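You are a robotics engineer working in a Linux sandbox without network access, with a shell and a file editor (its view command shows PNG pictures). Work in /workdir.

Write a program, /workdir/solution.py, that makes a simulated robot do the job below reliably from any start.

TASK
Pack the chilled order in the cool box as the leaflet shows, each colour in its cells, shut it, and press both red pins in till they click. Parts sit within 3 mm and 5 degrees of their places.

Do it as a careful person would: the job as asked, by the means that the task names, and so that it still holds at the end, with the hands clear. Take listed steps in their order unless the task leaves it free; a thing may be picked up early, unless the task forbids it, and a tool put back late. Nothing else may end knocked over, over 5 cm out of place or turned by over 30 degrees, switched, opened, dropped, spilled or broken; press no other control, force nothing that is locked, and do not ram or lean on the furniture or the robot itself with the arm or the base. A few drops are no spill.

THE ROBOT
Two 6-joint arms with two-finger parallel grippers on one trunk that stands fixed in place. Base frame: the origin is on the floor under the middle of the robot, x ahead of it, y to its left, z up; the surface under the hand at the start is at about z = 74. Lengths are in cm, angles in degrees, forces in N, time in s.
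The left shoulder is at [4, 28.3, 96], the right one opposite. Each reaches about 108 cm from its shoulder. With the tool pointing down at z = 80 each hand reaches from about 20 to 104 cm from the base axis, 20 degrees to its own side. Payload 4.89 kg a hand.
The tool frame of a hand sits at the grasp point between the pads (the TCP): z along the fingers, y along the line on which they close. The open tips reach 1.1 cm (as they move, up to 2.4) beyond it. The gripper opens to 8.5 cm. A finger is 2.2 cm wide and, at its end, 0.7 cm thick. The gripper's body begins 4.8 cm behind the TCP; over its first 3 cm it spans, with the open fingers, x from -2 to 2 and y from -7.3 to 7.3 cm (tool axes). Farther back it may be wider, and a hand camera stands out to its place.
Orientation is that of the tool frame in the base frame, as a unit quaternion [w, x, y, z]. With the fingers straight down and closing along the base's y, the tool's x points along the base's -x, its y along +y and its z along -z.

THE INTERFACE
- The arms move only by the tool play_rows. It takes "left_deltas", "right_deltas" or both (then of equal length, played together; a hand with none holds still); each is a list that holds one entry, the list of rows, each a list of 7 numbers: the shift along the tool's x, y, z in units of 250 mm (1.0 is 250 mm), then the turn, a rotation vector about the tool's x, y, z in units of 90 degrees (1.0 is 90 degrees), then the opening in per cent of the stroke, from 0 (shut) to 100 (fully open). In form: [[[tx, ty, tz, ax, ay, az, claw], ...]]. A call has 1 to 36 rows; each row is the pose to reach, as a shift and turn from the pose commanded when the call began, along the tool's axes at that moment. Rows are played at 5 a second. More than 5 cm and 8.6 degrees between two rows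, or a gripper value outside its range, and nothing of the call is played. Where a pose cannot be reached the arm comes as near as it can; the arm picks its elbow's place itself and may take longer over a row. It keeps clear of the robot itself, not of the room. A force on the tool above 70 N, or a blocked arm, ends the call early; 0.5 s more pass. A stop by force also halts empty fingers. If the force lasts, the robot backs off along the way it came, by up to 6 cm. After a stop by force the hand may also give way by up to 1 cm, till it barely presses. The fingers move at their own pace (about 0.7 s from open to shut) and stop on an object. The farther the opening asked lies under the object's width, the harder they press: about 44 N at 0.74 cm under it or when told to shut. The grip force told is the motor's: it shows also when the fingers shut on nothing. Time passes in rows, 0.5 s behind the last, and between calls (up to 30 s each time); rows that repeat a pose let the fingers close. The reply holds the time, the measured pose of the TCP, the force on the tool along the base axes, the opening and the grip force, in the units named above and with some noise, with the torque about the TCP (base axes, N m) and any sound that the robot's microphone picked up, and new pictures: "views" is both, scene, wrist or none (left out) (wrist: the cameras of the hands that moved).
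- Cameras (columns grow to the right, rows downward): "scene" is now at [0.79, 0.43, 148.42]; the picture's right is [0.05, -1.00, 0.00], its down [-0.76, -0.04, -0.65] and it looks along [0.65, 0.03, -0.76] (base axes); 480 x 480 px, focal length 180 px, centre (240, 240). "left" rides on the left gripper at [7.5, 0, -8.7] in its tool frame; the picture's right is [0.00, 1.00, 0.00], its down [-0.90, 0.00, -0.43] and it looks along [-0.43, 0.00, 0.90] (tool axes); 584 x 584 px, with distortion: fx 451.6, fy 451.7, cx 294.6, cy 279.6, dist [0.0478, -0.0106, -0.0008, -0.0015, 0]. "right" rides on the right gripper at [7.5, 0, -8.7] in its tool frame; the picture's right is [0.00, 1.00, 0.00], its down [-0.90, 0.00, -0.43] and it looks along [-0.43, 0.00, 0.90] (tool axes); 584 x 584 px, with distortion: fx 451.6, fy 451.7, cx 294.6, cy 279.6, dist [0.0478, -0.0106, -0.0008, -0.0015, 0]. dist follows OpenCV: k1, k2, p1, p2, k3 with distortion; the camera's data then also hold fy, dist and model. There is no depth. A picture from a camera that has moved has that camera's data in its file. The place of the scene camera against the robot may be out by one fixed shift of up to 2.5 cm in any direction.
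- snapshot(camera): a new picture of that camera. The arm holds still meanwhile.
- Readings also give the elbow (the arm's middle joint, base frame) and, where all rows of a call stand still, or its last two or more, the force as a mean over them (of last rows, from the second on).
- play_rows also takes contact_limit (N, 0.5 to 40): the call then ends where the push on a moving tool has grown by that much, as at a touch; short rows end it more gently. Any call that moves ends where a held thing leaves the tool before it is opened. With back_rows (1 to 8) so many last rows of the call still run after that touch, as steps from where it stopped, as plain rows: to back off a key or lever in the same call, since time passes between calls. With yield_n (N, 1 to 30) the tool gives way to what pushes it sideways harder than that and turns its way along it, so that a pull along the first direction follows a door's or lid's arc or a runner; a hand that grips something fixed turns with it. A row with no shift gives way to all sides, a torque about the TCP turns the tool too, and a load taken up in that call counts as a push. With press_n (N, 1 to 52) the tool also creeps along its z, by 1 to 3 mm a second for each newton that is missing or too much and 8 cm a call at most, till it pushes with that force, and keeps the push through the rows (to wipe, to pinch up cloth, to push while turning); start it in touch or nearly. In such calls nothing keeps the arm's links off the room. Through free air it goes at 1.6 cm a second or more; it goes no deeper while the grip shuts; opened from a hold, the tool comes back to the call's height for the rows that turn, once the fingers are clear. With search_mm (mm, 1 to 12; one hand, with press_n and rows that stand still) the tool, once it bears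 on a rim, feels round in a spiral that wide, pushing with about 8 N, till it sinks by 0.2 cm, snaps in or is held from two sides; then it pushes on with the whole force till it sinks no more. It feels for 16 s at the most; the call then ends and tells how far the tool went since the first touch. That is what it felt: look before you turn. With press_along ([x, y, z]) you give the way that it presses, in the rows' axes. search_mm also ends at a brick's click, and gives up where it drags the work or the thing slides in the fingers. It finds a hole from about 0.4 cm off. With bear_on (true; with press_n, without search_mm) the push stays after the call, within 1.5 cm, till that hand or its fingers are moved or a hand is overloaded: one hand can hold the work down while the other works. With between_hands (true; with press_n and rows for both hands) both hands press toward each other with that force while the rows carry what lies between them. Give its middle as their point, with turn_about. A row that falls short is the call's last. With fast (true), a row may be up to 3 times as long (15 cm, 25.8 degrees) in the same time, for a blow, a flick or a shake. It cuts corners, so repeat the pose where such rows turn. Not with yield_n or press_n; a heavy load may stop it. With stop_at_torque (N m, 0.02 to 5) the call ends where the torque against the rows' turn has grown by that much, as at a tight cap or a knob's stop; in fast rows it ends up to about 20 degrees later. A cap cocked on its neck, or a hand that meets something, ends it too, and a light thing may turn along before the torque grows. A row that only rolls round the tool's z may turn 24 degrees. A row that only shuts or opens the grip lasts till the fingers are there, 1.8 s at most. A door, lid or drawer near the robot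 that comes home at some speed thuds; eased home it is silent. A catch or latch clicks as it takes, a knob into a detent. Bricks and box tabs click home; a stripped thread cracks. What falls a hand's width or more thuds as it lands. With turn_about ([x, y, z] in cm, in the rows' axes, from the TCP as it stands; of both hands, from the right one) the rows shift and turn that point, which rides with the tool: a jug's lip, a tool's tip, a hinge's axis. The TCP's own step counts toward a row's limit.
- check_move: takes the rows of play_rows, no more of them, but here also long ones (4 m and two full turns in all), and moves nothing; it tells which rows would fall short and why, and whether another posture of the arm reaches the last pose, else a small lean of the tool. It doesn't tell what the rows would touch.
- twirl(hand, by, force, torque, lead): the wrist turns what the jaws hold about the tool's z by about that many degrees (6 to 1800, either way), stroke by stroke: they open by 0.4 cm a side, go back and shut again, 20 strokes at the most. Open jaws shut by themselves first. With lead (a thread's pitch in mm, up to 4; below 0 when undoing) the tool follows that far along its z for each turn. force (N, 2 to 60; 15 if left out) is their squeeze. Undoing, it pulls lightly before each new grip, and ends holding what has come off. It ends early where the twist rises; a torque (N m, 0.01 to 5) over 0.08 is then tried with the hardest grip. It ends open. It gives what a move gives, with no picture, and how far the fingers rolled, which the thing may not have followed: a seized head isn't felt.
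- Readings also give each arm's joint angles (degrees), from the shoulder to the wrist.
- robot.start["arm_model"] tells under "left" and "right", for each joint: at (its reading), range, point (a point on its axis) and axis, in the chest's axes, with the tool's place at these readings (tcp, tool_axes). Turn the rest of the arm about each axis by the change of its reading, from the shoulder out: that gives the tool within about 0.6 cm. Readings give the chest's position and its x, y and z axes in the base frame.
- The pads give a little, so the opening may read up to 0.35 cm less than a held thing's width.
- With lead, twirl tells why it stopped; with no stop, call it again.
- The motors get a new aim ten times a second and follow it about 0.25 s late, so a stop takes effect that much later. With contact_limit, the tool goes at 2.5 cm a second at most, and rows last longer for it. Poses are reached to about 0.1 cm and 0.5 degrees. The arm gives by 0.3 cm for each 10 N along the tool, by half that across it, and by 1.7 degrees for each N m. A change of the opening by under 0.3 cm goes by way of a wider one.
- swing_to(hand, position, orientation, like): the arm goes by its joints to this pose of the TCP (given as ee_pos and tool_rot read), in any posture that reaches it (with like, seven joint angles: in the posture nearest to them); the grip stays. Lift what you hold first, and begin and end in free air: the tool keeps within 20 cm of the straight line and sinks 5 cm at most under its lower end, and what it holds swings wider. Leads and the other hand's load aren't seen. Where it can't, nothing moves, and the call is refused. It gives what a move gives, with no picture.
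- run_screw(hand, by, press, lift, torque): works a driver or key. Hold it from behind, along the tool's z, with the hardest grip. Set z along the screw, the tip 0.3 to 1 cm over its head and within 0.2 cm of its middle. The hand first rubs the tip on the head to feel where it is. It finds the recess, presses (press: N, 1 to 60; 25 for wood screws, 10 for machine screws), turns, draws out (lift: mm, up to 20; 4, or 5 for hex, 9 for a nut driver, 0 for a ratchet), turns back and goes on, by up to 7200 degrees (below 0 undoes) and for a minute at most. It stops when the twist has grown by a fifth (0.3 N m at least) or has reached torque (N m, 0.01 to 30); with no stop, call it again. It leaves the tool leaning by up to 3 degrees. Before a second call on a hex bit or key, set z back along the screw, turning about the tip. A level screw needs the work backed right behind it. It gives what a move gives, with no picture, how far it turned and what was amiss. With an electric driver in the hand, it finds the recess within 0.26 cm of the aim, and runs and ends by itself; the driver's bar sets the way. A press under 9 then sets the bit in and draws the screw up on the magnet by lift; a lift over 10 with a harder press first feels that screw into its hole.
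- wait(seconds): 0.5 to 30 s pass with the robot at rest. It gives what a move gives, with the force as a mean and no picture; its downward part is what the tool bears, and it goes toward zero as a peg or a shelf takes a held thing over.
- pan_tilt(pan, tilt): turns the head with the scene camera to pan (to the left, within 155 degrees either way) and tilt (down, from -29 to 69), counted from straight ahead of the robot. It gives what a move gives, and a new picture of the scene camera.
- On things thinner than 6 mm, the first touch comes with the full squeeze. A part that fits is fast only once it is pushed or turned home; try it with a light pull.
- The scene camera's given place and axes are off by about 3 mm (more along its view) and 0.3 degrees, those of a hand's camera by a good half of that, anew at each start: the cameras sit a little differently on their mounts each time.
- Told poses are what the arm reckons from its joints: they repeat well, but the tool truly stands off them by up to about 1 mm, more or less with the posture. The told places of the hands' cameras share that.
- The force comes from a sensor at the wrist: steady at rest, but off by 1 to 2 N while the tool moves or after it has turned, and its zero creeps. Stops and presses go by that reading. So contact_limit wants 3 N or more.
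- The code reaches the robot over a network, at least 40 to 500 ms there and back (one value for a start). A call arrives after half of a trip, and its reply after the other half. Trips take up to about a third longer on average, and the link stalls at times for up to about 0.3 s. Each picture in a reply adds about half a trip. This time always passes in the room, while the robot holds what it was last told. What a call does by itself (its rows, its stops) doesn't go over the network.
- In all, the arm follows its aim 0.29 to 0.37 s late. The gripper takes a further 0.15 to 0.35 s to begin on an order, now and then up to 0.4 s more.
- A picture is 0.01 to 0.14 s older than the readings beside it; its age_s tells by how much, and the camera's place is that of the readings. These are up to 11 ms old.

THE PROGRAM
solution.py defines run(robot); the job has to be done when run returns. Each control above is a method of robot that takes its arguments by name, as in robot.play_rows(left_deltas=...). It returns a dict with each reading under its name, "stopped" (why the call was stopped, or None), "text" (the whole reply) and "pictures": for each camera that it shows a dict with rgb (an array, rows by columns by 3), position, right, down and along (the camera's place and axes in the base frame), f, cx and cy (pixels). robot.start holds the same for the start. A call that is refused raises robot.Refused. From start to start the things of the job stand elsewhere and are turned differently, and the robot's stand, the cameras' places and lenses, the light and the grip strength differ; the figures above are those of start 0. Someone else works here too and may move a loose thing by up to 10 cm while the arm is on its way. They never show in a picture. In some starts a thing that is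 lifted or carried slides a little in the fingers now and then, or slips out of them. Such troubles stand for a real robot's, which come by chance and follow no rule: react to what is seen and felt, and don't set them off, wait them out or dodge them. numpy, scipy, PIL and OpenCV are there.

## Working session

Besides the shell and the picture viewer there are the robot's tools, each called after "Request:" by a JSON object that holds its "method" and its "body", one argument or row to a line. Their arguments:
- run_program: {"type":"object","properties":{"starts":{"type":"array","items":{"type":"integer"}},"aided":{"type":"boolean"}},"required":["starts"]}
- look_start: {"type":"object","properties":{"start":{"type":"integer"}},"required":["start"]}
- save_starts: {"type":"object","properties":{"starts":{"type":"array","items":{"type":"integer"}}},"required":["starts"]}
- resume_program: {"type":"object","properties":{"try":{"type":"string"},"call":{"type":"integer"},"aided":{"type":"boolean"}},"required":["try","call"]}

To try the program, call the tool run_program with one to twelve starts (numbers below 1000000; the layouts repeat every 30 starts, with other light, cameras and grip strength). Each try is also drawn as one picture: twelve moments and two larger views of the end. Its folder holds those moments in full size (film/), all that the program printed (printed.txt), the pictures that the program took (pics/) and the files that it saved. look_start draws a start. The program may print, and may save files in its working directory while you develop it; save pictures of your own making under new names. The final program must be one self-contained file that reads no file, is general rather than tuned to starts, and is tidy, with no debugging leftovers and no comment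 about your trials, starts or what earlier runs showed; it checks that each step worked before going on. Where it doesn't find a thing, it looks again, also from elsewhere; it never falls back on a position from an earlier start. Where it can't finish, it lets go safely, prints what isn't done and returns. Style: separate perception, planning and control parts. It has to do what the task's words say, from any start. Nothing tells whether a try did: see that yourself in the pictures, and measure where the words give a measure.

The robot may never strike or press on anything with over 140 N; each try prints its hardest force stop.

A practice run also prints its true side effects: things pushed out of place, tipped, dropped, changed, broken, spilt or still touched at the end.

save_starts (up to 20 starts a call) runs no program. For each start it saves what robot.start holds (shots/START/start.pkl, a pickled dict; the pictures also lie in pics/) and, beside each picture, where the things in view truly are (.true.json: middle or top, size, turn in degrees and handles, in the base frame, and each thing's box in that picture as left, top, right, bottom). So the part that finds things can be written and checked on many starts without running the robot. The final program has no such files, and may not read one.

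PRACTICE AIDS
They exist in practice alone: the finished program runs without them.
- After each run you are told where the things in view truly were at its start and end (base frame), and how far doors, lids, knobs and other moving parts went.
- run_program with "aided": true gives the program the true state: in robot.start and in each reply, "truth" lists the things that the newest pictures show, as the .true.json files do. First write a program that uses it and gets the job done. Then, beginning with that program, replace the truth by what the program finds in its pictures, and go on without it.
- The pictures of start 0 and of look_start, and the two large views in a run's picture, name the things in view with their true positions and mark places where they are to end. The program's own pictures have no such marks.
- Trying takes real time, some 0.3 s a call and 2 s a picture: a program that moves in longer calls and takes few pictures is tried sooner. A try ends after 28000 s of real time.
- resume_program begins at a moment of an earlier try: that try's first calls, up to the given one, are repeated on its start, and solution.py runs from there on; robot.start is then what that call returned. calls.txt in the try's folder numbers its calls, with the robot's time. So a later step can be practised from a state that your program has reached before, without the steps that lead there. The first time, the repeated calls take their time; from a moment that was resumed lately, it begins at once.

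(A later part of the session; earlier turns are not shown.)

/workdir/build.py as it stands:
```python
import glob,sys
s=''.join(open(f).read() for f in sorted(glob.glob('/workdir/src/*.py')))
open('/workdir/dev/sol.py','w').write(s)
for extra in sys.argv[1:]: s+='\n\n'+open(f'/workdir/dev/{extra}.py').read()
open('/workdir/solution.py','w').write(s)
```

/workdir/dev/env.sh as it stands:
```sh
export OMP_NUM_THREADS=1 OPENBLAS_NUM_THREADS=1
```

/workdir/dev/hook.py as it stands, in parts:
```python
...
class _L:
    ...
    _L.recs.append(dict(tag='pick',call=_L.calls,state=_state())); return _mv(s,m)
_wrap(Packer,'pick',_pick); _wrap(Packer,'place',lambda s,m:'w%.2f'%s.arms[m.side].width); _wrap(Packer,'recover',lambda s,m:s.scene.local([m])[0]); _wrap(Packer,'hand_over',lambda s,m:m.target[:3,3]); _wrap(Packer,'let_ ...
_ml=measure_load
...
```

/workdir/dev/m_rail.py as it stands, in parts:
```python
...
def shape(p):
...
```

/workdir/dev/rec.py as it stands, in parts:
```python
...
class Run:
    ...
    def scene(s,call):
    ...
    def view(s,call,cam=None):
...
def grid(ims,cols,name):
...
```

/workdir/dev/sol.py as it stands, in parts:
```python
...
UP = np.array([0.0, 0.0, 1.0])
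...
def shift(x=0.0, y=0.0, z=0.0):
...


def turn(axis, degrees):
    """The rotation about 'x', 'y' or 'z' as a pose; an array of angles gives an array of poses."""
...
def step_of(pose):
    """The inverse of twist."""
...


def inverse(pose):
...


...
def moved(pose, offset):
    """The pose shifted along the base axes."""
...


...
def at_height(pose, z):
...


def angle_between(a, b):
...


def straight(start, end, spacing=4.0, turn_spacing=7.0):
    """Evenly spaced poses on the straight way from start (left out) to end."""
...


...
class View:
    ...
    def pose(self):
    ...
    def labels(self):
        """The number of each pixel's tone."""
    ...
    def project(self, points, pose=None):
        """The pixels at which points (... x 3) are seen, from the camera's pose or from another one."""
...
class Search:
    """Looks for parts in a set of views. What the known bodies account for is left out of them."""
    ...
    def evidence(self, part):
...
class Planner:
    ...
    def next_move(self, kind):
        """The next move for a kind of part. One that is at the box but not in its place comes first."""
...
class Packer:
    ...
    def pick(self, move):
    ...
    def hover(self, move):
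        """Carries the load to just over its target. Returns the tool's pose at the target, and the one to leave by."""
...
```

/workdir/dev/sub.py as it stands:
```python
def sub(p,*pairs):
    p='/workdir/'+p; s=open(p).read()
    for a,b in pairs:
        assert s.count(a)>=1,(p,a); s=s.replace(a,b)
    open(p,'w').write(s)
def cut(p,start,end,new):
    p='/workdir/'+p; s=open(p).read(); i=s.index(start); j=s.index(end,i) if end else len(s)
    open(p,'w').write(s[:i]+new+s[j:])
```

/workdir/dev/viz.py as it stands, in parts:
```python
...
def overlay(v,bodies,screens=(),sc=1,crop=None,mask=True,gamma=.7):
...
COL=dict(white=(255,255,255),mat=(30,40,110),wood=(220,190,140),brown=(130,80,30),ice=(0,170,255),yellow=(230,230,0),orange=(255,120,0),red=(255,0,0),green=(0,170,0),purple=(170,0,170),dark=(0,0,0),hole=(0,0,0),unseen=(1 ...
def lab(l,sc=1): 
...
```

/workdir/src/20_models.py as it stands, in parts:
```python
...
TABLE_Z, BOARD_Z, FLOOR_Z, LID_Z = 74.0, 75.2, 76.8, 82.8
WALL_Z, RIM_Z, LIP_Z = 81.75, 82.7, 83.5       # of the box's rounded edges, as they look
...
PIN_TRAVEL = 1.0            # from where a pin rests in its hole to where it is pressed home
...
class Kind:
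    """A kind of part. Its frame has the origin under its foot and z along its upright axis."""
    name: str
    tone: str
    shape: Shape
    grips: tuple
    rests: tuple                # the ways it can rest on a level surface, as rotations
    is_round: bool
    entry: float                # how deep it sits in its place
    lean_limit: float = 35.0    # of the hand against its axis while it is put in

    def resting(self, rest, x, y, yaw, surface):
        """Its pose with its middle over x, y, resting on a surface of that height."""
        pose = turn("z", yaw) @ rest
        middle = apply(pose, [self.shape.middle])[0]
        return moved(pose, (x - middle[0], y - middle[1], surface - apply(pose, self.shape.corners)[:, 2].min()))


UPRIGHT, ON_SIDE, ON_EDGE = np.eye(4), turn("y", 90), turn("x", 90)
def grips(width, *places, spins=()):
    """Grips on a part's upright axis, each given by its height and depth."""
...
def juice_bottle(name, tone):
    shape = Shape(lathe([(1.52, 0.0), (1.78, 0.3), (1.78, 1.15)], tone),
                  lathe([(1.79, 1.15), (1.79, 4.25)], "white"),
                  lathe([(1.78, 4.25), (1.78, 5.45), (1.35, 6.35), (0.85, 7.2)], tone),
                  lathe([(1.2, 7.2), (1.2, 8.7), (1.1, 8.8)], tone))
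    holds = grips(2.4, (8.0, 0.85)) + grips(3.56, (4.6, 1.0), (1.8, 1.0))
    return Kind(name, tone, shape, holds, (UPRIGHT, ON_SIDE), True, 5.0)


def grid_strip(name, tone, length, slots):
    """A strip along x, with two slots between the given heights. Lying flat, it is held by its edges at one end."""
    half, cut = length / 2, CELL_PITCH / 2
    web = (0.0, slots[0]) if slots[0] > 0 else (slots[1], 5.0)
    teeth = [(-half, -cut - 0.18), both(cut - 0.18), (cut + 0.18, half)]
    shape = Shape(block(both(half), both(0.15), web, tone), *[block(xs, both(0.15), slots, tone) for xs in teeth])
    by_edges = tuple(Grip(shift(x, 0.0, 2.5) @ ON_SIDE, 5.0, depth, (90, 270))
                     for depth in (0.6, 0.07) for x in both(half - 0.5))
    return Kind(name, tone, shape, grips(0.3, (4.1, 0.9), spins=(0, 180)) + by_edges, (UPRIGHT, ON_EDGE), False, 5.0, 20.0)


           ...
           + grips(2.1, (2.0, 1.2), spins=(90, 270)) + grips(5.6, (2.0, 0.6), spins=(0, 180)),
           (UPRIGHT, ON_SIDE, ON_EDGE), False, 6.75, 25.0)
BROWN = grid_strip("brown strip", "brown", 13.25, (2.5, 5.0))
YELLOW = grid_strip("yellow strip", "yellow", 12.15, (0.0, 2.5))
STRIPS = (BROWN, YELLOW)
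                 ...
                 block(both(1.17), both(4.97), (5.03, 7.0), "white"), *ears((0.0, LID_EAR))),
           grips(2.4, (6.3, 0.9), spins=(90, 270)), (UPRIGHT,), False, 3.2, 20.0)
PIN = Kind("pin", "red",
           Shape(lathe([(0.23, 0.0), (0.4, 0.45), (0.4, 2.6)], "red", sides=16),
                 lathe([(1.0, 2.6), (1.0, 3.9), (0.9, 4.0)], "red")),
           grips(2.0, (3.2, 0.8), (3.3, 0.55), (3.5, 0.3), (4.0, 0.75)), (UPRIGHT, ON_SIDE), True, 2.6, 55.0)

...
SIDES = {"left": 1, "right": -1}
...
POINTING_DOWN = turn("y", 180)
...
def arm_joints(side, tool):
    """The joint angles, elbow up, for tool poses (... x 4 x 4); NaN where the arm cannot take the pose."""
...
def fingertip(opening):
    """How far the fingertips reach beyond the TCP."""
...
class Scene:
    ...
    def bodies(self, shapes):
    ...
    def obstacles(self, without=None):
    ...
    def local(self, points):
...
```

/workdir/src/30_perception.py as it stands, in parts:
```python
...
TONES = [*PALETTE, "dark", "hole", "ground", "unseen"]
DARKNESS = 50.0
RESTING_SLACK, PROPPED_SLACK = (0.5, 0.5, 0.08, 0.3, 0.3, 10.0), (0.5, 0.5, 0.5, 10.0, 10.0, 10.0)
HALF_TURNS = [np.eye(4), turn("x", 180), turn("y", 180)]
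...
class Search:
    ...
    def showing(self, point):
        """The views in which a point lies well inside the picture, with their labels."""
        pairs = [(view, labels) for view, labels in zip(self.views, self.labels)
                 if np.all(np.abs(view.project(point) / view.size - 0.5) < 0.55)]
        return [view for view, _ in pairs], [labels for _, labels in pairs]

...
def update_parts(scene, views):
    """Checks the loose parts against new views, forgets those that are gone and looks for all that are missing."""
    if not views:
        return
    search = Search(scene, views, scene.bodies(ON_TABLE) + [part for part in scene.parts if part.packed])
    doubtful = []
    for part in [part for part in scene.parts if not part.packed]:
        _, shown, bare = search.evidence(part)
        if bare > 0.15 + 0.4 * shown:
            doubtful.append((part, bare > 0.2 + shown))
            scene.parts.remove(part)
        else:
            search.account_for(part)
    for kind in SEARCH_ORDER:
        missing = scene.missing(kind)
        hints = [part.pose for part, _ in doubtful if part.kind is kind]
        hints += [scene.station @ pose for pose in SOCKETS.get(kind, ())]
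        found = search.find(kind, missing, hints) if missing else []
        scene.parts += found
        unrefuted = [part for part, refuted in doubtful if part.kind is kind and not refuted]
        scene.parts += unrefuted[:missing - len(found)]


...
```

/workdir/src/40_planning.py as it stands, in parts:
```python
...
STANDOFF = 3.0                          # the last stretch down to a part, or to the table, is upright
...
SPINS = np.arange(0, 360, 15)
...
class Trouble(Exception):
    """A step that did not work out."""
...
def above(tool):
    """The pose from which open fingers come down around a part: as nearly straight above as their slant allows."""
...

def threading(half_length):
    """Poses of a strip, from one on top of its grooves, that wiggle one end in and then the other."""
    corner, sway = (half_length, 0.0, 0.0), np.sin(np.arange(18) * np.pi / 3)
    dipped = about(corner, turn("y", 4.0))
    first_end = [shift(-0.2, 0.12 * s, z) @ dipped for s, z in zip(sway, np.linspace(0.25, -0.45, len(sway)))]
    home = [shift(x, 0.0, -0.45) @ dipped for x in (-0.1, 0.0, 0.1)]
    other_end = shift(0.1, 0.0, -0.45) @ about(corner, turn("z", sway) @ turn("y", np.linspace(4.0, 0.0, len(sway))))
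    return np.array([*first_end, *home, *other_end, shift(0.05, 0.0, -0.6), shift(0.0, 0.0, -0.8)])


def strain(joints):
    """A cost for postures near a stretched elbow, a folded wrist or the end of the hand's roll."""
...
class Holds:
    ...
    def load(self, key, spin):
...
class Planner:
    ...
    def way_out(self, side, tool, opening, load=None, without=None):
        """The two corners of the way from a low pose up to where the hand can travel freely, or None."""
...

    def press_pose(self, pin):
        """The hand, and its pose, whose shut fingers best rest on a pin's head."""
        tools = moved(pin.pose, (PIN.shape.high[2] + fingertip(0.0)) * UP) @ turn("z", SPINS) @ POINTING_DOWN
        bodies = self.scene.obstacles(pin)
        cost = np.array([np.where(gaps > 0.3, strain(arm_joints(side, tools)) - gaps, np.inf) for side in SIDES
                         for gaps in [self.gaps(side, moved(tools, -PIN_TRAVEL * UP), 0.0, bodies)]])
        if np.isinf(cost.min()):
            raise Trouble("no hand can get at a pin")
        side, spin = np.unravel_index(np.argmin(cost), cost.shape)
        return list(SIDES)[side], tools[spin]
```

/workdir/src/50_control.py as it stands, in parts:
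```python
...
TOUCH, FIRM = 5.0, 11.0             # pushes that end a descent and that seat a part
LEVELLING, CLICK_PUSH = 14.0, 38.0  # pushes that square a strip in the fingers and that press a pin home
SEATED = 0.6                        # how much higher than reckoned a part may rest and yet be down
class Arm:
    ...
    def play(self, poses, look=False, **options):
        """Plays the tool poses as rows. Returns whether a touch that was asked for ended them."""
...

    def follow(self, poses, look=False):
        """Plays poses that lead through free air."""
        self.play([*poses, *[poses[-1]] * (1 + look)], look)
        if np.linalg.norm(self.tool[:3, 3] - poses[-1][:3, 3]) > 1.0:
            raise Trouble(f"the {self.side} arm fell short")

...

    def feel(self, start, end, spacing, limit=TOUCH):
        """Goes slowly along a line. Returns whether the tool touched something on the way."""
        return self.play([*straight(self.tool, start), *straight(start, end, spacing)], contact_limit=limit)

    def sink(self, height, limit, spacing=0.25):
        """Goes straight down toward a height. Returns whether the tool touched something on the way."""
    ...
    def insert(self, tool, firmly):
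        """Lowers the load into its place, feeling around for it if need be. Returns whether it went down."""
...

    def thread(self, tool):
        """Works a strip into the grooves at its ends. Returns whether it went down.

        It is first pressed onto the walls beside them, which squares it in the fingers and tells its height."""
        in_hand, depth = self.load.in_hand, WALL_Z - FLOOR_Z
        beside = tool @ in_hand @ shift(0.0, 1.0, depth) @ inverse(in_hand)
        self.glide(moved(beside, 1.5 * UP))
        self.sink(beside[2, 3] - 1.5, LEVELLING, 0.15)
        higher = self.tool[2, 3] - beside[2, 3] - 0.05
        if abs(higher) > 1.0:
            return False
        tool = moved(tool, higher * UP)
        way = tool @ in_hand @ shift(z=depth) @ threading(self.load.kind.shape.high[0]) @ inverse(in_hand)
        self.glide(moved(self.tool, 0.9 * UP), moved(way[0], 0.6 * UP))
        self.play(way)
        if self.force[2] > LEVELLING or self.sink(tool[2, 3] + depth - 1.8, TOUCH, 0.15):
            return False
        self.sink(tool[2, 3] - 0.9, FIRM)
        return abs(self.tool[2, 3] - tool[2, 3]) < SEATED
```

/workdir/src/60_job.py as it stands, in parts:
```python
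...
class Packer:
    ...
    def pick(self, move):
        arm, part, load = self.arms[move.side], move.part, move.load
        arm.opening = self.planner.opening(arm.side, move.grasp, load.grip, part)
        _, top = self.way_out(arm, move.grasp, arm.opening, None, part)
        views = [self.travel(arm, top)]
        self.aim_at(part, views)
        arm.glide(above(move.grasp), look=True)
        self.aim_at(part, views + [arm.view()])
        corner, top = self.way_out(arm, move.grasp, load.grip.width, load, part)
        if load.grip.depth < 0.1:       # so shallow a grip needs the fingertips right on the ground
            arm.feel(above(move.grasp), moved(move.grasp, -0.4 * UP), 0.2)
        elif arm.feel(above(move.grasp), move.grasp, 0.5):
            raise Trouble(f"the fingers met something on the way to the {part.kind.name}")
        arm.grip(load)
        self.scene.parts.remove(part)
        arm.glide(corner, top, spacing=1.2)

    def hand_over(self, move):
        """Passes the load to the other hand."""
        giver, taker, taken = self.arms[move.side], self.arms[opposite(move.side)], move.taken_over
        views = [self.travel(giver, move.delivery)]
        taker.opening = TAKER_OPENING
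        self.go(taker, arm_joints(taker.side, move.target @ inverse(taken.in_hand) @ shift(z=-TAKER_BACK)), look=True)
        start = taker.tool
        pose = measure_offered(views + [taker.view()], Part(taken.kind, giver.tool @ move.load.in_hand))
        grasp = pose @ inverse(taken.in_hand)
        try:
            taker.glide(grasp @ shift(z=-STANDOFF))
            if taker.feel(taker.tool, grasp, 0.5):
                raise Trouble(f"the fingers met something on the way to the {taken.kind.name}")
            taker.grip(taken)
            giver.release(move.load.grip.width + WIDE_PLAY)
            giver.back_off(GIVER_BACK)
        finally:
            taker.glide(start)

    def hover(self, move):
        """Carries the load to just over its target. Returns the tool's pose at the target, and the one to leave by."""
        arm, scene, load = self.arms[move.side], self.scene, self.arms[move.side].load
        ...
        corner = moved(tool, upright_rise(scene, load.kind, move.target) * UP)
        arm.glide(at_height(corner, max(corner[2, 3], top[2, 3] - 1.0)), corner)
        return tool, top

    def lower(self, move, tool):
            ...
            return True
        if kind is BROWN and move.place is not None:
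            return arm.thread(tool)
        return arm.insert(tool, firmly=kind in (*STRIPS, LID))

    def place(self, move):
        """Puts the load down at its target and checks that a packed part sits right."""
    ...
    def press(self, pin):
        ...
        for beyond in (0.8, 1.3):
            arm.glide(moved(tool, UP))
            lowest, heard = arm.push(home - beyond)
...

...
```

```bash
cd /workdir && cat > /tmp/e1.py <<'EOF'
import sys; sys.path.insert(0,'/workdir/dev')
from sub import *
sub('src/20_models.py',
 ('(UPRIGHT, ON_SIDE), True, 5.0)\n\n\ndef grid','(UPRIGHT, ON_SIDE), True)\n\n\ndef grid'),
 ('''    return Kind(name, tone, shape, grips(0.3, (4.1, 0.9), spins=(0, 180)) + by_edges, (UPRIGHT, ON_EDGE), False, 5.0, 20.0)''',
  '''    return Kind(name, tone, shape, grips(0.3, (4.1, 0.9), spins=(0, 180)) + by_edges, (UPRIGHT, ON_EDGE), False, 20.0)'''),
 ('(UPRIGHT, ON_SIDE), True, 5.0)\nICE','(UPRIGHT, ON_SIDE), True)\nICE'),
 ('False, 6.75, 25.0)','False, 25.0)'),
 ('False, 3.2, 20.0)','False, 20.0, 3.2)'),
 ('''           grips(2.0, (3.2, 0.8), (3.3, 0.55), (3.5, 0.3), (4.0, 0.75)), (UPRIGHT, ON_SIDE), True, 2.6, 55.0)''',
  '''           grips(2.0, (3.2, 0.8), (3.3, 0.55), (3.5, 0.3), (4.0, 0.75), (2.75, 0.3)), (UPRIGHT, ON_SIDE), True, 55.0, 2.6)'''),
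 ('''    entry: float                # how deep it sits in its place
    lean_limit: float = 35.0    # of the hand against its axis while it is put in
''','''    lean_limit: float = 35.0    # of the hand against its axis while it is put in
    entry: float = LIP_Z - FLOOR_Z      # how deep it sits in its place
'''))
sub('src/40_planning.py',
 ('''def threading(half_length):
    """Poses of a strip, from one on top of its grooves, that wiggle one end in and then the other."""
''','''def ledge(scene, kind, pose):
    """The offset from a strip's place to a ledge beside it, which is level with the mouth that its ends must enter."""
    x, y, _ = np.sign(scene.local([pose[:3, 3]])[0])
    return scene.station[:3, :3] @ ((x, 0.0, WALL_Z - FLOOR_Z) if kind is BROWN else (0.0, 7.72 * y, LIP_Z - FLOOR_Z))


def threading(half_length):
    """Poses of a strip, from one on top of a tight mouth, that wiggle one end in and then the other."""
'''))
cut('src/40_planning.py','    def press_pose(self, pin):','', '''    def press_pose(self, pin):
        """The hand, and its pose, whose shut fingers best rest on a pin's head."""
        tools = moved(pin.pose, (PIN.shape.high[2] + fingertip(0.0)) * UP) @ turn("z", SPINS) @ POINTING_DOWN
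        choices = []
        for side in SIDES:
            gaps = self.gaps(side, moved(tools, -PIN_TRAVEL * UP), 0.0, self.scene.obstacles(pin))
            choices += [(strain(arm_joints(side, tool)) - gap, side, tool) for gap, tool in zip(gaps, tools) if gap > 0.3]
        for _, side, tool in sorted(choices, key=lambda choice: choice[0]):
            if self.way_out(side, tool, 0.0, None, pin):
                return side, tool
        raise Trouble("no hand can get at a pin")


''')
cut('src/50_control.py','    def follow(self, poses','    def feel(', '''    def follow(self, poses, look=False, **options):
        """Plays poses that lead through free air."""
        if self.play([*poses, *[poses[-1]] * (1 + look)], look, **options):
            raise Trouble(f"the {self.side} hand met something in its way")
        if np.linalg.norm(self.tool[:3, 3] - poses[-1][:3, 3]) > 1.0:
            raise Trouble(f"the {self.side} arm fell short")

    def glide(self, *corners, spacing=2.0, **options):
        """Goes straight from corner to corner."""
        self.follow(np.vstack([straight(a, b, spacing) for a, b in zip((self.tool, *corners), corners)]), **options)

    def approach(self, *corners, look=False):
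        """Glides in among things, ready to stop at a touch."""
        self.glide(*corners, spacing=1.0, look=look, contact_limit=FIRM)

''')
cut('src/50_control.py','    def thread(self, tool):','', '''    def thread(self, tool, offset):
        """Works a strip into its place. Returns whether it went down.

        It is first pressed onto the ledge at the offset, which squares it in the fingers and tells its height."""
        in_hand, beside = self.load.in_hand, moved(tool, offset)
        self.approach(moved(beside, 1.5 * UP))
        self.sink(beside[2, 3] - 1.5, LEVELLING, 0.15)
        higher = self.tool[2, 3] - beside[2, 3] - 0.05
        if abs(higher) > 1.0:
            return False
        home, mouth = tool[2, 3] + higher, moved(tool, (offset[2] + higher) * UP)
        way = mouth @ in_hand @ threading(self.load.kind.shape.high[0]) @ inverse(in_hand)
        self.glide(moved(self.tool, 1.2 * UP), moved(way[0], 0.6 * UP))
        self.play(way)
        if self.force[2] > LEVELLING or self.sink(mouth[2, 3] - 1.8, TOUCH, 0.15):
            return False
        self.sink(home - 0.9, FIRM)
        return abs(self.tool[2, 3] - home) < SEATED


''')
sub('src/60_job.py',
 ('arm.glide(above(move.grasp), look=True)','arm.approach(above(move.grasp), look=True)'),
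 ('taker.glide(grasp @ shift(z=-STANDOFF))','taker.approach(grasp @ shift(z=-STANDOFF))'),
 ('arm.glide(at_height(corner, max(corner[2, 3], top[2, 3] - 1.0)), corner)','arm.approach(at_height(corner, max(corner[2, 3], top[2, 3] - 1.0)), corner)'),
 ('''        if kind is BROWN and move.place is not None:
            return arm.thread(tool)''','''        if kind in STRIPS and move.place is not None:
            return arm.thread(tool, ledge(self.scene, kind, move.target))'''),
 ('arm.glide(moved(tool, UP))','arm.approach(moved(tool, UP))'))
sub('dev/hook.py',("lambda s,t:'to %s'%t[:3,3]","lambda s,t,o:'to %s %s'%(t[:3,3],o)"))
EOF
python3 /tmp/e1.py && python3 build.py hook && python3 -c "import solution" && tail -5 src/40_planning.py | cat -A | tail -4; grep -n "update\|TROUBLE" runs/013_start14/log.txt | head -20 | cut -c1-250
```

```text
                return side, tool$
        raise Trouble("no hand can get at a pin")$
$
$
1:[24 78] update 21 views 6.9s missing [] gone [] new []
19:[46 140] TROUBLE pick it was let fall
21:[49 148] update 3 views 0.2s missing [] gone [] new [('brown strip', array([-13.94,   8.71,  77.66]), 0)]
39:[72 211] TROUBLE pick it was let fall
41:[76 220] update 3 views 0.2s missing [] gone [('carrot juice', array([ 18.87, -44.09,  75.8 ]))] new [('yellow strip', array([-19.04,  -8.  ,  77.7 ]), 0), ('carrot juice', array([ 17.2 , -28.63,  78.37]), 0)]
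69:[105 298] TROUBLE pick it was let fall
71:[108 305] update 3 views 1.2s missing [] gone [('carrot juice', array([ 17.22, -28.62,  78.36]))] new [('ice block', array([-22.11, -37.1 ,  76.67]), 96), ('carrot juice', array([ 18.87, -44.12,  75.77]), 90)]
99:[138 390] TROUBLE pick it was let fall
101:[141 397] update 3 views 0.3s missing [] gone [] new [('ice block', array([ -0.01, -30.72,  79.71]), 0)]
115:[153 449] TROUBLE pick the kale juice is not where it was
117:[156 457] update 3 views 0.2s missing [] gone [] new [('kale juice', array([-27.54, -37.73,  78.38]), 0)]
148:[195 570] TROUBLE pick it was let fall
150:[198 578] update 3 views 0.2s missing [] gone [] new [('temperature logger', array([-20.54, -50.38,  75.7 ]), 90)]
183:[234 693] TROUBLE pick it was let fall
185:[237 700] update 3 views 0.2s missing [] gone [] new [('kale juice', array([-27.59, -37.73,  78.38]), 0)]
191:[242 713] TROUBLE pick the kale juice slipped out of the fingers
193:[245 721] update 3 views 0.2s missing [] gone [] new [('kale juice', array([-27.63, -37.71,  78.38]), 0)]
219:[271 792] TROUBLE pick it was let fall
221:[274 800] update 3 views 0.2s missing [] gone [] new [('beet juice', array([  3.91, -37.39,  79.57]), 0)]
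227:[279 813] TROUBLE pick the beet juice slipped out of the fingers
```

```bash
cd /workdir/dev && . ./env.sh && cat > /tmp/q.py <<'EOF'
import sys; sys.path.insert(0,'/workdir/dev')
from rec import *
r=Run('013_start14'); print([c for c in r.views if c<110])
sc=r.scene(74)
for p in sc.parts: print(p.kind.name,sc.local([p.middle])[0].round(1),round(p.tilt),p.place)
ims=[]
for c in (74,75,76):
    v=r.view(c); ims.append(overlay(v,sc.parts))
grid(ims,3,'x')
EOF
python3 /tmp/q.py; cat viz.py
```

```text
[2, 3, 4, 5, 6, 7, 8, 9, 10, 11, 13, 14, 15, 16, 17, 18, 19, 20, 21, 22, 23, 24, 25, 26, 30, 40, 41, 42, 47, 48, 49, 50, 51, 55, 65, 67, 68, 74, 75, 76, 77, 78, 82, 87, 88, 89, 93, 98, 100, 101, 106, 107, 108, 109]
lid [-8.4 33.6 78.7] 0 None
yellow strip [-14.   -8.   77.7] 0 None
ice block [  0.  -30.6  79.7] 0 None
ice block [-11.9 -20.5  79.7] 0 None
ice block [-10.5 -38.3  79.7] 0 None
ice block [-27.2 -23.8  78.5] 0 None
carrot juice [  3.  -48.1  78.3] 0 None
carrot juice [-13.3 -45.9  78.4] 0 None
carrot juice [ 17.2 -28.6  78.4] 0 None
carrot juice [ 18.9 -44.1  75.8] 90 None
kale juice [ -7.3 -27.5  79.5] 0 None
kale juice [-26.7 -37.1  78.3] 0 None
beet juice [  3.8 -37.4  79.6] 0 None
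beet juice [ 14.5 -34.6  78.3] 0 None
temperature logger [-18.4 -46.1  78.3] 0 None
pin [ -3.1 -43.8  77.2] 0 None
pin [ -4.9 -20.   77.2] 0 None
brown strip [-2.1  0.  79.3] 0 1
brown strip [ 2.1  0.  79.3] 0 0
import sys; sys.path.insert(0,'/workdir/dev')
import numpy as np, cv2, sol as S
from geo import save
np.set_printoptions(precision=2,suppress=True,linewidth=170)
def overlay(v,bodies,screens=(),sc=1,crop=None,mask=True,gamma=.7):
    im=(255*(v.image.clip(0,255)/255.)**gamma).astype(np.uint8)
    if sc!=1: im=cv2.resize(im,None,fx=sc,fy=sc,interpolation=cv2.INTER_CUBIC if sc>1 else cv2.INTER_AREA)
    if mask:
        cs,_=cv2.findContours(v.clear,cv2.RETR_LIST,cv2.CHAIN_APPROX_SIMPLE); cv2.drawContours(im,[((c+.5)*sc).astype(np.int32) for c in cs],-1,(0,255,255),1)
    U=[]
    for b in bodies:
        p,_,_=S.visible_edges(v,b,[s for s in screens if s is not b]); uv=v.project(S.apply(b.pose,p)); U.append(uv)
        for u,w in (uv+.5)*sc-.5: cv2.circle(im,(int(round(u)),int(round(w))),1 if sc>1.4 else 0,(255,0,255),-1)
    if crop:
        c=v.project(bodies[0].middle)*sc; im=cv2.getRectSubPix(im,(crop,crop),(float(c[0]),float(c[1])))
    return im[::-1,::-1].copy() if v.tool is not None else im
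COL=dict(white=(255,255,255),mat=(30,40,110),wood=(220,190,140),brown=(130,80,30),ice=(0,170,255),yellow=(230,230,0),orange=(255,120,0),red=(255,0,0),green=(0,170,0),purple=(170,0,170),dark=(0,0,0),hole=(0,0,0),unseen=(110,110,110))
def lab(l,sc=1): 
    im=np.array([COL[t] for t in S.TONES],np.uint8)[l][::-1,::-1]
    return cv2.resize(im,None,fx=sc,fy=sc,interpolation=cv2.INTER_NEAREST)
```

```bash
cd /workdir/dev && . ./env.sh && cat > /tmp/q.py <<'EOF'
import sys; sys.path.insert(0,'/workdir/dev')
from rec import *
r=Run('013_start14')
sc=r.scene(74)
P=[p for p in sc.parts if p.kind is S.CARROT]
for c in (74,75,76,106,107,108):
    v=r.view(c); se=S.Search(sc,[v],sc.bodies(S.ON_TABLE))
    print(c,[(np.round(se.evidence(p),2).tolist(),round(np.linalg.norm(p.middle-v.eye)),round(S.angle_between(v.eye-p.middle,S.UP))) for p in P[2:]])
ims=[]
for c in (74,75,76):
    v=r.view(c); ims.append(overlay(v,P[3:]+P[2:3],sc=3,crop=400))
for c in (74,75,76):
    v=r.view(c); l=S.Search(sc,[v],[]).labels[0]; COL['ground']=(255,0,255); im=lab(l,3)[::-1,::-1]; cc=v.project(P[3].middle)*3
    ims.append(cv2.getRectSubPix(np.ascontiguousarray(im),(400,400),(float(cc[0]),float(cc[1])))[::-1,::-1])
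grid(ims,3,'x')
EOF
python3 /tmp/q.py
```

```text
74 [([0.0, 0.0, 0.0], 58, 56), ([0.0, 0.0, 0.0], 70, 60)]
75 [([0.42, 0.42, 0.25], 72, 72), ([-0.03, 0.05, 0.26], 84, 73)]
76 [([0.45, 0.48, 0.26], 68, 67), ([-0.0, 0.0, 0.0], 77, 67)]
106 [([0.0, 0.0, 0.0], 50, 49), ([0.76, 0.59, 0.11], 54, 49)]
107 [([0.57, 0.5, 0.14], 62, 68), ([0.3, 0.38, 0.23], 62, 66)]
108 [([0.67, 0.57, 0.2], 56, 72), ([-0.12, 0.06, 0.09], 63, 72)]
```

View /tmp/x.png

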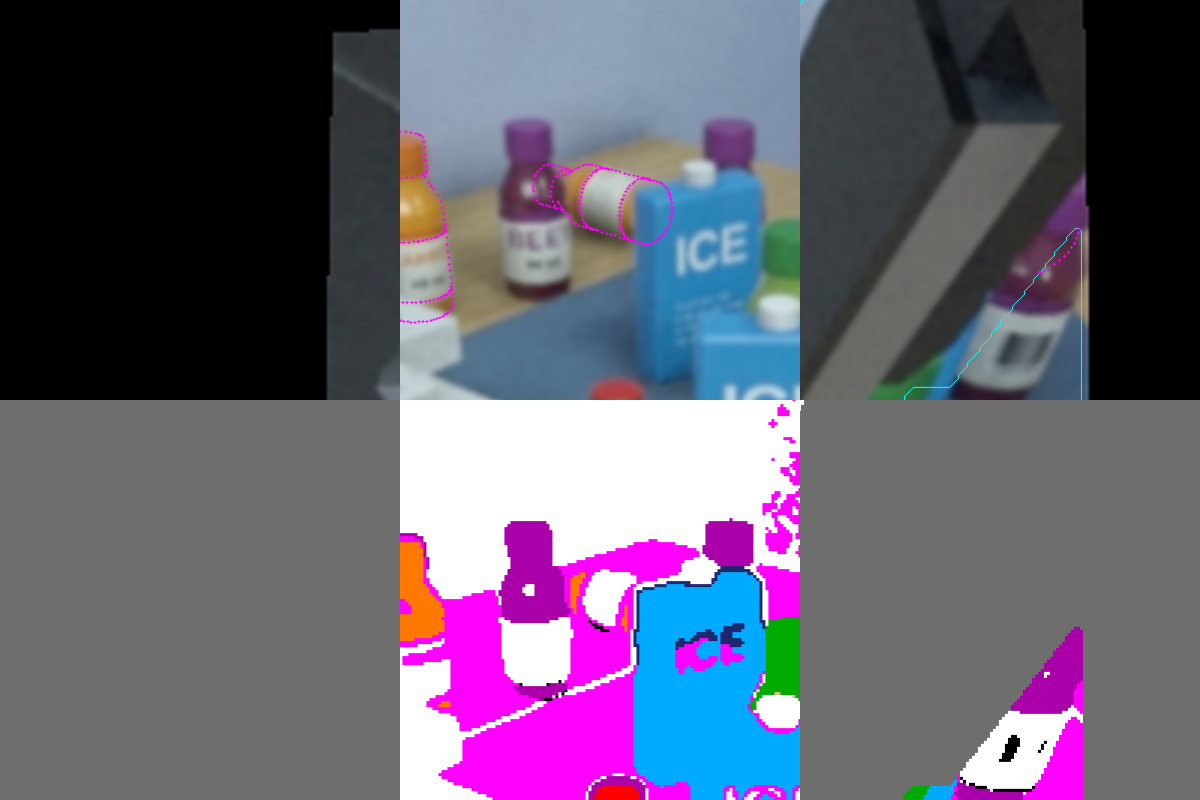

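```bash
cd /workdir && cat > /tmp/e2.py <<'EOF'
import sys; sys.path.insert(0,'/workdir/dev')
from sub import *
sub('src/30_perception.py',
 ('DARKNESS = 50.0\n','DARKNESS, SIGHT_RANGE = 50.0, 62.0\n'),
 ('''        """The views in which a point lies well inside the picture, with their labels."""
        pairs = [(view, labels) for view, labels in zip(self.views, self.labels)
                 if np.all(np.abs(view.project(point) / view.size - 0.5) < 0.55)]''',
  '''        """The views that show a point from near enough to tell tones apart, with their labels."""
        pairs = [(view, labels) for view, labels in zip(self.views, self.labels)
                 if np.all(np.abs(view.project(point) / view.size - 0.5) < 0.55)
                 and np.linalg.norm(point - view.eye) < SIGHT_RANGE]'''),
 ('''        unrefuted = [part for part, refuted in doubtful if part.kind is kind and not refuted]
''','''        unrefuted = [part for part, refuted in doubtful if part.kind is kind and not refuted
                     and all(np.linalg.norm(other.middle - part.middle) > 2.0 for other in found)]
'''))
EOF
python3 /tmp/e2.py && python3 build.py hook && cd dev && . ./env.sh && (python3 t_find.py 0 1 2 3 4 5 6 7 8 9 > /tmp/f1.txt 2>&1 & python3 t_find.py 10 11 12 13 14 15 16 17 18 19 > /tmp/f2.txt 2>&1; wait; cat /tmp/f1.txt /tmp/f2.txt | cut -c1-200)
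```

```text
0 t49 mean [-0.02 -0.04 -0.01] sd [0.08 0.07 0.05] pins [(63, np.float64(75.74))]
1 t13 mean [ 0.03  0.04 -0.02] sd [0.04 0.03 0.04] pins []
2 t41 mean [-0.03  0.05 -0.02] sd [0.03 0.03 0.05] pins []
3 t38 mean [-0.08 -0.08 -0.05] sd [0.05 0.04 0.03] pins []
4 t22 mean [ 0.01 -0.    0.02] sd [0.04 0.04 0.03] pins []
5 t51 mean [-0.03  0.02 -0.04] sd [0.04 0.05 0.04] pins []
6 t24 mean [ 0.06  0.05 -0.05] sd [0.04 0.02 0.04] pins []
7 t17 mean [ 0.02 -0.   -0.  ] sd [0.05 0.02 0.02] pins [(90, np.float64(76.22))]
8 t26 mean [-0.03 -0.   -0.01] sd [0.05 0.03 0.03] pins []
9 t40 mean [ 0.04  0.02 -0.03] sd [0.04 0.06 0.04] pins []
10 t46 mean [ 0.02  0.01 -0.06] sd [0.07 0.04 0.05] pins []
11 t8 mean [ 0.01  0.04 -0.05] sd [0.02 0.02 0.03] pins []
12 t24 mean [ 0.02  0.05 -0.02] sd [0.04 0.03 0.04] pins [(90, np.float64(74.98))]
13 t6 mean [ 0.    0.1  -0.03] sd [0.03 0.04 0.03] pins []
14 t10 mean [-0.02  0.04 -0.06] sd [0.02 0.03 0.04] pins []
15 t27 mean [-0.    0.02  0.02] sd [0.03 0.06 0.04] pins []
16 t48 mean [-0.01  0.01 -0.05] sd [0.04 0.04 0.04] pins []
17 t19 mean [-0.05  0.16 -0.08] sd [0.03 0.03 0.06] pins []
18 t27 mean [-0.02  0.07 -0.09] sd [0.03 0.03 0.06] pins []
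19 t5 mean [ 0.06  0.09 -0.01] sd [0.02 0.02 0.03] pins []
```

```bash
cd /workdir && grep -n "pick yellow" runs/010_start8/log.txt runs/013_start3/log.txt | head; cat > dev/x_yel.py <<'EOF'
def test(p):
    m=p.planner.next_move(YELLOW); p.pick(m); arm=p.arms[m.side]
    tool,top=p.hover(m); ih=arm.load.in_hand; seat=tool@ih; off=ledge(p.scene,YELLOW,m.target); h=tool[2,3]
    errs=[(0,0,0),(.15,0,0),(-.15,0,0),(0,.12,0),(0,-.12,0),(0,0,1.),(.2,.1,-.5),(-.2,-.1,.5),(0,.2,0),(0,-.2,0),(.28,0,0),(-.28,0,0)]
    for e in errs:
        t=seat@shift(e[0],e[1])@turn('z',e[2])@inverse(ih); t0=_L.t
        ok=arm.thread(t,off)
        print(e,ok,'end',step_of(inverse(seat)@arm.tool@ih)[:3].round(2),'F',arm.force,'t%.0f'%(_L.t-t0))
        arm.glide(at_height(arm.tool,h+8.3),spacing=.7)
    print(arm.view().eye)
EOF
python3 dev/resume.py 013_start3 127 x_yel
```

```text
runs/010_start8/log.txt:24:[47 165] pick yellow strip left at[-18.95  -8.05  77.72] tilt0 grip0 slant0/0 -> 0 [ 0.   2.1 76.8]
runs/010_start8/log.txt:35:[58 198] pick yellow strip left at[-13.95  -8.03  77.77] tilt0 grip0 slant0/0 -> 1 [ 0.  -2.1 76.8]
runs/013_start3/log.txt:58:[97 362] pick yellow strip left at[-19.07  -7.91  77.64] tilt0 grip0 slant0/0 -> 0 [ 0.   2.1 76.8]
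runs/013_start3/log.txt:66:[106 386] pick yellow strip left at[-18.87  -7.93  77.72] tilt0 grip0 slant0/0 -> 0 [ 0.   2.1 76.8]
runs/013_start3/log.txt:77:[117 420] pick yellow strip left at[-14.06  -7.94  77.58] tilt0 grip0 slant0/0 -> 1 [-0.  -2.1 76.8]
runs/013_start3/log.txt:85:[127 446] pick yellow strip left at[-13.94  -7.89  77.76] tilt0 grip0 slant0/0 -> 1 [-0.  -2.1 76.8]
runs/013_start3/log.txt:124:[166 575] pick yellow strip right at[-19.   -8.   77.7] tilt0 grip0 slant15/15 -> 1 [-0.  -2.1 76.8]
runs/013_start3/log.txt:174:[209 739] pick yellow strip left at[-24.3   -4.81  78.33] tilt90 grip0 slant61/45 -> None [-14.   -8.   75.2]
runs/013_start3/log.txt:187:[217 774] pick yellow strip left at[-33.07   1.39  76.44] tilt0 grip0 slant0/0 -> 1 [-0.  -2.1 76.8]
state from pick 127
```

```bash
cd /workdir && tail -12 solution.py && ls runs | tail -3
```

```text
    return p
def _run(robot): test(_restore(robot))
def test(p):
    m=p.planner.next_move(YELLOW); p.pick(m); arm=p.arms[m.side]
    tool,top=p.hover(m); ih=arm.load.in_hand; seat=tool@ih; off=ledge(p.scene,YELLOW,m.target); h=tool[2,3]
    errs=[(0,0,0),(.15,0,0),(-.15,0,0),(0,.12,0),(0,-.12,0),(0,0,1.),(.2,.1,-.5),(-.2,-.1,.5),(0,.2,0),(0,-.2,0),(.28,0,0),(-.28,0,0)]
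    for e in errs:
        t=seat@shift(e[0],e[1])@turn('z',e[2])@inverse(ih); t0=_L.t
        ok=arm.thread(t,off)
        print(e,ok,'end',step_of(inverse(seat)@arm.tool@ih)[:3].round(2),'F',arm.force,'t%.0f'%(_L.t-t0))
        arm.glide(at_height(arm.tool,h+8.3),spacing=.7)
    print(arm.view().eye)
013_start13
013_start14
013_start3
```

Request:
{"method": "resume_program", "body": {
  "try": "013_start3",
  "call": 127,
  "aided": true
}}

```text
start 3: the program ran to its end; ended at 863 s after 103 calls; force stops 0; side effects: cb cross0 is still touched; picture: runs/014_start3/film.png
truly, at the start (base frame, cm): cool box lid middle [76.3, 41.7, 78.8], turned 179.0 degrees; ice block middle [57.2, -23.0, 78.5], turned 134.0 degrees; ice block middle [85.2, -38.2, 76.8], turned -170.0 degrees; ice block middle [66.0, -37.1, 78.5], turned 53.0 degrees; ice block middle [69.4, -30.2, 79.7], turned 159.0 degrees; brown grid strip middle [70.3, 20.5, 77.7], turned -90.0 degrees; yellow grid strip middle [70.3, 4.0, 77.7], turned -90.0 degrees; brown grid strip middle [65.3, 20.5, 77.7], turned -90.0 degrees; yellow grid strip middle [65.3, 4.0, 77.7], turned -90.0 degrees; carrot juice bottle middle [98.6, -24.2, 78.4], turned -113.0 degrees; kale juice bottle middle [54.1, -8.9, 75.8], turned 90.0 degrees; carrot juice bottle middle [91.5, -17.8, 79.6], turned -159.0 degrees; beet juice bottle middle [72.6, -5.7, 79.6], turned 83.0 degrees; temperature logger middle [78.9, -36.1, 78.3], turned 60.0 degrees; beet juice bottle middle [93.3, -30.7, 79.6], turned 162.0 degrees; carrot juice bottle middle [77.7, -30.5, 79.6], turned 0.0 degrees
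truly, at the end (base frame, cm): ice block middle [57.2, -23.0, 78.5], turned 134.0 degrees; ice block middle [85.2, -38.2, 76.8], turned -170.0 degrees; ice block middle [66.0, -37.1, 78.5], turned 53.0 degrees; ice block middle [69.4, -30.2, 79.7], turned 159.0 degrees; brown grid strip middle [86.5, 12.0, 79.3], turned -90.0 degrees; yellow grid strip middle [84.9, 9.8, 87.7], turned 0.0 degrees; brown grid strip middle [82.2, 12.0, 79.3], turned -90.0 degrees; yellow grid strip middle [84.3, 14.1, 79.3], turned 0.0 degrees; carrot juice bottle middle [98.6, -24.2, 78.4], turned -113.0 degrees; kale juice bottle middle [54.1, -8.9, 75.8], turned 90.0 degrees; carrot juice bottle middle [91.5, -17.8, 79.6], turned -159.0 degrees; beet juice bottle middle [72.6, -5.7, 79.6], turned 83.0 degrees; temperature logger middle [78.9, -36.1, 78.3], turned 60.0 degrees; beet juice bottle middle [93.3, -30.7, 79.6], turned 162.0 degrees; carrot juice bottle middle [77.7, -30.5, 79.6], turned 0.0 degrees; kale juice bottle middle [99.4, -15.6, 78.4], turned 34.0 degrees
(0, 0, 0) True end [-0.05 -0.01 -0.04] F [-0.2  0.1  0.7] t30
(0.15, 0, 0) True end [ 0.1   0.05 -0.03] F [ 0.  -0.7  1.6] t30
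(-0.15, 0, 0) True end [-0.07  0.03 -0.03] F [-1.2 -0.4 -0.1] t30
(0, 0.12, 0) True end [0.05 0.11 0.13] F [-1.9  0.   1. ] t30
(0, -0.12, 0) True end [ 0.05 -0.12  0.13] F [0.5 0.  0.9] t30
(0, 0, 1.0) True end [0.05 0.02 0.15] F [-0.2  0.5  1.2] t30
(0.2, 0.1, -0.5) True end [0.17 0.1  0.11] F [0.7 0.  1.1] t30
(-0.2, -0.1, 0.5) False end [ 0.03 -0.02  2.35] F [-2.5 -1.  -1. ] t28
(0, 0.2, 0) False end [0.02 0.17 2.61] F [-0.2 -0.2  1.1] t28
(0, -0.2, 0) True end [ 0.06 -0.19  0.12] F [-0.8 -0.4  1.1] t30
(0.28, 0, 0) True end [0.29 0.04 0.1 ] F [0.6 0.  1.2] t31
(-0.28, 0, 0) False end [-0.22  0.03  5.6 ] F [-1.6 -0.2  0.3] t24
[77.25  9.72 99.3 ]
```

```bash
cd /workdir && cut -c1-175 runs/014_start3/log.txt | sed -n 6,70p
```

```text
[6 466]    load foot [-0.   -0.03 -0.08] angle 0.2
[6 466]    measure_landmark q0.94 d(0.15 -0.01 0.04|0.0 0.0 -0.3)
[7 469]    . l 3 {'contact_limit': 11.0} [84.43  9.88 90.68] F [0.2 0.1 0.4] M [0.01 0.03 0.01] w 0.29 22.3 
[7 469] thread to [84.38  9.87 82.47] [ 0.   -7.72  6.7 ]
[8 473]    . l 9 {'contact_limit': 11.0} [84.29  2.16 90.65] F [-0.2  0.3 -1.1] M [-0.05 -0.03  0.01] w 0.29 21.6 
[9 478]    . l 21 {'contact_limit': 14.0} [84.37  2.16 89.24] F [-0.3  0.3  1.8] M [-0.03 -0.05  0.01] w 0.29 21.7 stopped in row 18 (left hand): TOUCH
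[13 493]    . l 8 {'contact_limit': 5.0} [84.4   9.88 87.44] F [ 0.2 -0.1  0. ] M [0.03 0.03 0.03] w 0.29 22.3 
[14 499]    . l 25 {'contact_limit': 11.0} [84.41  9.88 82.43] F [-0.2  0.1  0.7] M [-0.02 -0.06  0.  ] w 0.29 21.8 stopped in row 25 (left hand): TOUCH
[15 503] thread to [84.23  9.87 82.47] [ 0.   -7.72  6.7 ]
[16 507]    . l 9 {'contact_limit': 11.0} [84.18  2.17 90.72] F [0.6 0.  0.2] M [-0.03  0.09  0.  ] w 0.29 22.2 
[17 512]    . l 22 {'contact_limit': 14.0} [84.19  2.16 89.24] F [-0.1 -0.3  1.6] M [ 0.04 -0.1   0.03] w 0.29 22.4 stopped in row 19 (left hand): TOUCH
[21 527]    . l 8 {'contact_limit': 5.0} [84.25  9.86 87.41] F [ 0.2  0.4 -0.3] M [-0.05  0.04  0.01] w 0.29 21.9 
[22 533]    . l 25 {'contact_limit': 11.0} [84.25  9.84 82.44] F [ 0.  -0.7  1.6] M [ 0.07 -0.07 -0.01] w 0.29 21.3 stopped in row 25 (left hand): TOUCH
[23 537] thread to [84.53  9.87 82.47] [ 0.   -7.72  6.7 ]
[24 541]    . l 9 {'contact_limit': 11.0} [84.52  2.16 90.65] F [0.  0.2 0.5] M [-0.01  0.01  0.03] w 0.29 21.8 
[25 546]    . l 21 {'contact_limit': 14.0} [84.53  2.14 89.23] F [ 0.4 -0.3  0.9] M [0.04 0.03 0.  ] w 0.29 22.1 stopped in row 18 (left hand): TOUCH
[29 562]    . l 8 {'contact_limit': 5.0} [84.45  9.91 87.45] F [-0.8  0.   0.7] M [ 0.01  0.11 -0.02] w 0.29 22.3 
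[30 567]    . l 25 {'contact_limit': 11.0} [84.43  9.88 82.44] F [-1.2 -0.4 -0.1] M [ 0.06 -0.06  0.01] w 0.29 22.3 stopped in row 25 (left hand): TOUCH
[31 571] thread to [84.38  9.75 82.47] [ 0.   -7.72  6.7 ]
[32 575]    . l 9 {'contact_limit': 11.0} [84.39  2.05 90.63] F [0.3 0.3 0.3] M [-0.03  0.03  0.01] w 0.29 22.0 
[33 580]    . l 21 {'contact_limit': 14.0} [84.47  2.   89.26] F [-2.  -0.2  2.6] M [ 0.07 -0.2   0.02] w 0.29 21.6 stopped in row 18 (left hand): TOUCH
[37 595]    . l 8 {'contact_limit': 5.0} [84.37  9.74 87.41] F [ 0.1  0.6 -0.2] M [-0.07  0.02  0.  ] w 0.29 21.8 
[38 601]    . l 25 {'contact_limit': 11.0} [84.32  9.76 82.6 ] F [-1.9  0.   1. ] M [ 0.05 -0.14 -0.01] w 0.29 21.7 stopped in row 25 (left hand): TOUCH
[39 605] thread to [84.38  9.99 82.47] [ 0.   -7.72  6.7 ]
[40 609]    . l 9 {'contact_limit': 11.0} [84.37  2.22 90.6 ] F [0.  0.2 0. ] M [-0.03  0.01  0.  ] w 0.29 22.3 
[41 613]    . l 21 {'contact_limit': 14.0} [84.39  2.18 89.38] F [0.6 0.4 0.5] M [-0.03  0.09  0.02] w 0.29 21.9 stopped in row 18 (left hand): TOUCH
[45 629]    . l 8 {'contact_limit': 5.0} [84.29 10.05 87.59] F [ 0.1 -0.2  0.3] M [ 0.02  0.02 -0.01] w 0.29 22.1 
[46 635]    . l 25 {'contact_limit': 11.0} [84.3  10.02 82.6 ] F [0.5 0.  0.9] M [-0.02 -0.01  0.01] w 0.29 21.9 stopped in row 25 (left hand): TOUCH
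[47 639] thread to [84.38  9.87 82.47] [ 0.   -7.72  6.7 ]
[48 643]    . l 9 {'contact_limit': 11.0} [84.34  2.15 90.62] F [-0.4  0.1 -0.2] M [ 0.   -0.04  0.02] w 0.29 21.6 
[49 647]    . l 21 {'contact_limit': 14.0} [84.35  2.13 89.37] F [-0.1 -0.1  1.3] M [ 0.03 -0.01  0.01] w 0.29 21.7 stopped in row 17 (left hand): TOUCH
[53 663]    . l 8 {'contact_limit': 5.0} [84.34  9.87 87.54] F [ 0.4 -0.1 -0.1] M [0.03 0.06 0.01] w 0.29 21.9 
[54 669]    . l 25 {'contact_limit': 11.0} [84.31  9.88 82.62] F [-0.2  0.5  1.2] M [-0.04 -0.08  0.  ] w 0.29 22.4 stopped in row 25 (left hand): TOUCH
[55 673] thread to [84.18  9.77 82.47] [ 0.   -7.72  6.7 ]
[56 677]    . l 9 {'contact_limit': 11.0} [84.23  2.05 90.64] F [0.  0.9 0.3] M [-0.14  0.01  0.02] w 0.29 21.9 
[57 681]    . l 21 {'contact_limit': 14.0} [84.23  1.99 89.42] F [-0.2 -0.1  1.1] M [ 0.06 -0.09  0.01] w 0.29 22.1 stopped in row 17 (left hand): TOUCH
[61 697]    . l 8 {'contact_limit': 5.0} [84.12  9.76 87.57] F [-0.5  0.9  0.1] M [-0.12 -0.07  0.  ] w 0.29 21.8 
[62 703]    . l 25 {'contact_limit': 11.0} [84.18  9.82 82.58] F [0.7 0.  1.1] M [0.01 0.03 0.01] w 0.29 21.7 stopped in row 25 (left hand): TOUCH
[63 706] thread to [84.58  9.97 82.47] [ 0.   -7.72  6.7 ]
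[64 711]    . l 9 {'contact_limit': 11.0} [84.62  2.26 90.67] F [0.6 0.1 0.2] M [-0.01  0.12  0.01] w 0.29 21.4 
[65 715]    . l 21 {'contact_limit': 14.0} [84.62  2.28 89.4 ] F [-0.2  0.2  0.8] M [-0.03 -0.14  0.01] w 0.29 22.1 stopped in row 17 (left hand): TOUCH
[69 730]    . l 8 {'contact_limit': 5.0} [84.52  9.96 87.63] F [-0.7  0.1  0.1] M [-0.02  0.13  0.  ] w 0.29 21.6 
[70 734]    . l 25 {'contact_limit': 11.0} [84.37  9.88 84.82] F [-2.5 -1.  -1. ] M [ 0.02  0.16 -0.05] w 0.29 22.0 stopped in row 16 (left hand): TOUCH
[71 738] thread to [84.38  9.67 82.47] [ 0.   -7.72  6.7 ]
[72 742]    . l 10 {'contact_limit': 11.0} [84.34  1.93 90.67] F [ 0.2  0.6 -0.2] M [-0.07  0.05  0.01] w 0.29 21.6 
[73 746]    . l 21 {'contact_limit': 14.0} [84.36  1.87 89.4 ] F [-0.3  0.7  2. ] M [-0.03 -0.12  0.03] w 0.29 21.6 stopped in row 17 (left hand): TOUCH
[77 762]    . l 8 {'contact_limit': 5.0} [84.33  9.71 87.55] F [ 0.4 -0.1 -0.6] M [0.02 0.08 0.01] w 0.29 21.1 
[78 766]    . l 25 {'contact_limit': 11.0} [84.33  9.69 85.08] F [-0.2 -0.2  1.1] M [ 0.04 -0.03  0.01] w 0.29 21.7 stopped in row 16 (left hand): TOUCH
[79 769] thread to [84.38 10.07 82.47] [ 0.   -7.72  6.7 ]
[80 773]    . l 9 {'contact_limit': 11.0} [84.41  2.34 90.63] F [ 0.2 -0.1  0.8] M [0.03 0.04 0.01] w 0.29 22.0 
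[81 777]    . l 21 {'contact_limit': 14.0} [84.43  2.3  89.37] F [-0.6  0.7  1.9] M [-0.06  0.02  0.02] w 0.29 21.9 stopped in row 17 (left hand): TOUCH
[85 792]    . l 8 {'contact_limit': 5.0} [84.38 10.06 87.55] F [0.  0.  0.2] M [0.   0.04 0.  ] w 0.29 21.3 
[86 798]    . l 25 {'contact_limit': 11.0} [84.33 10.06 82.59] F [-0.8 -0.4  1.1] M [ 0.05 -0.03 -0.02] w 0.29 22.0 stopped in row 25 (left hand): TOUCH
[87 802] thread to [84.1   9.87 82.47] [ 0.   -7.72  6.7 ]
[88 806]    . l 9 {'contact_limit': 11.0} [84.17  2.15 90.68] F [ 0.2 -0.3  0.2] M [0.04 0.03 0.01] w 0.29 21.3 
[89 811]    . l 22 {'contact_limit': 14.0} [84.16  2.15 89.36] F [-0.1  0.3  0.6] M [-0.02 -0.11  0.02] w 0.29 22.0 stopped in row 18 (left hand): TOUCH
[93 826]    . l 8 {'contact_limit': 5.0} [84.1   9.89 87.51] F [ 0.  -0.2 -0.2] M [0.04 0.01 0.02] w 0.29 22.3 
[94 833]    . l 25 {'contact_limit': 11.0} [84.09  9.88 82.57] F [0.6 0.  1.2] M [ 0.01  0.04 -0.03] w 0.29 22.0 stopped in row 25 (left hand): TOUCH
[95 836] thread to [84.66  9.87 82.47] [ 0.   -7.72  6.7 ]
[96 841]    . l 9 {'contact_limit': 11.0} [84.7   2.17 90.6 ] F [ 0.2 -0.1  0.3] M [ 0.03  0.03 -0.01] w 0.29 22.0 
[97 845]    . l 21 {'contact_limit': 14.0} [84.71  2.18 89.37] F [-0.3  0.5  1.5] M [-0.08 -0.09  0.01] w 0.29 22.1 stopped in row 17 (left hand): TOUCH
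[101 860]    . l 10 {'contact_limit': 5.0} [84.6   9.85 88.07] F [-1.6 -0.2  0.3] M [ 0.04  0.05 -0.03] w 0.29 22.4 stopped in row 9 (left hand): TOUCH
[103 862] {'stopped': None, 'taken': ''}
[103 862] END
```

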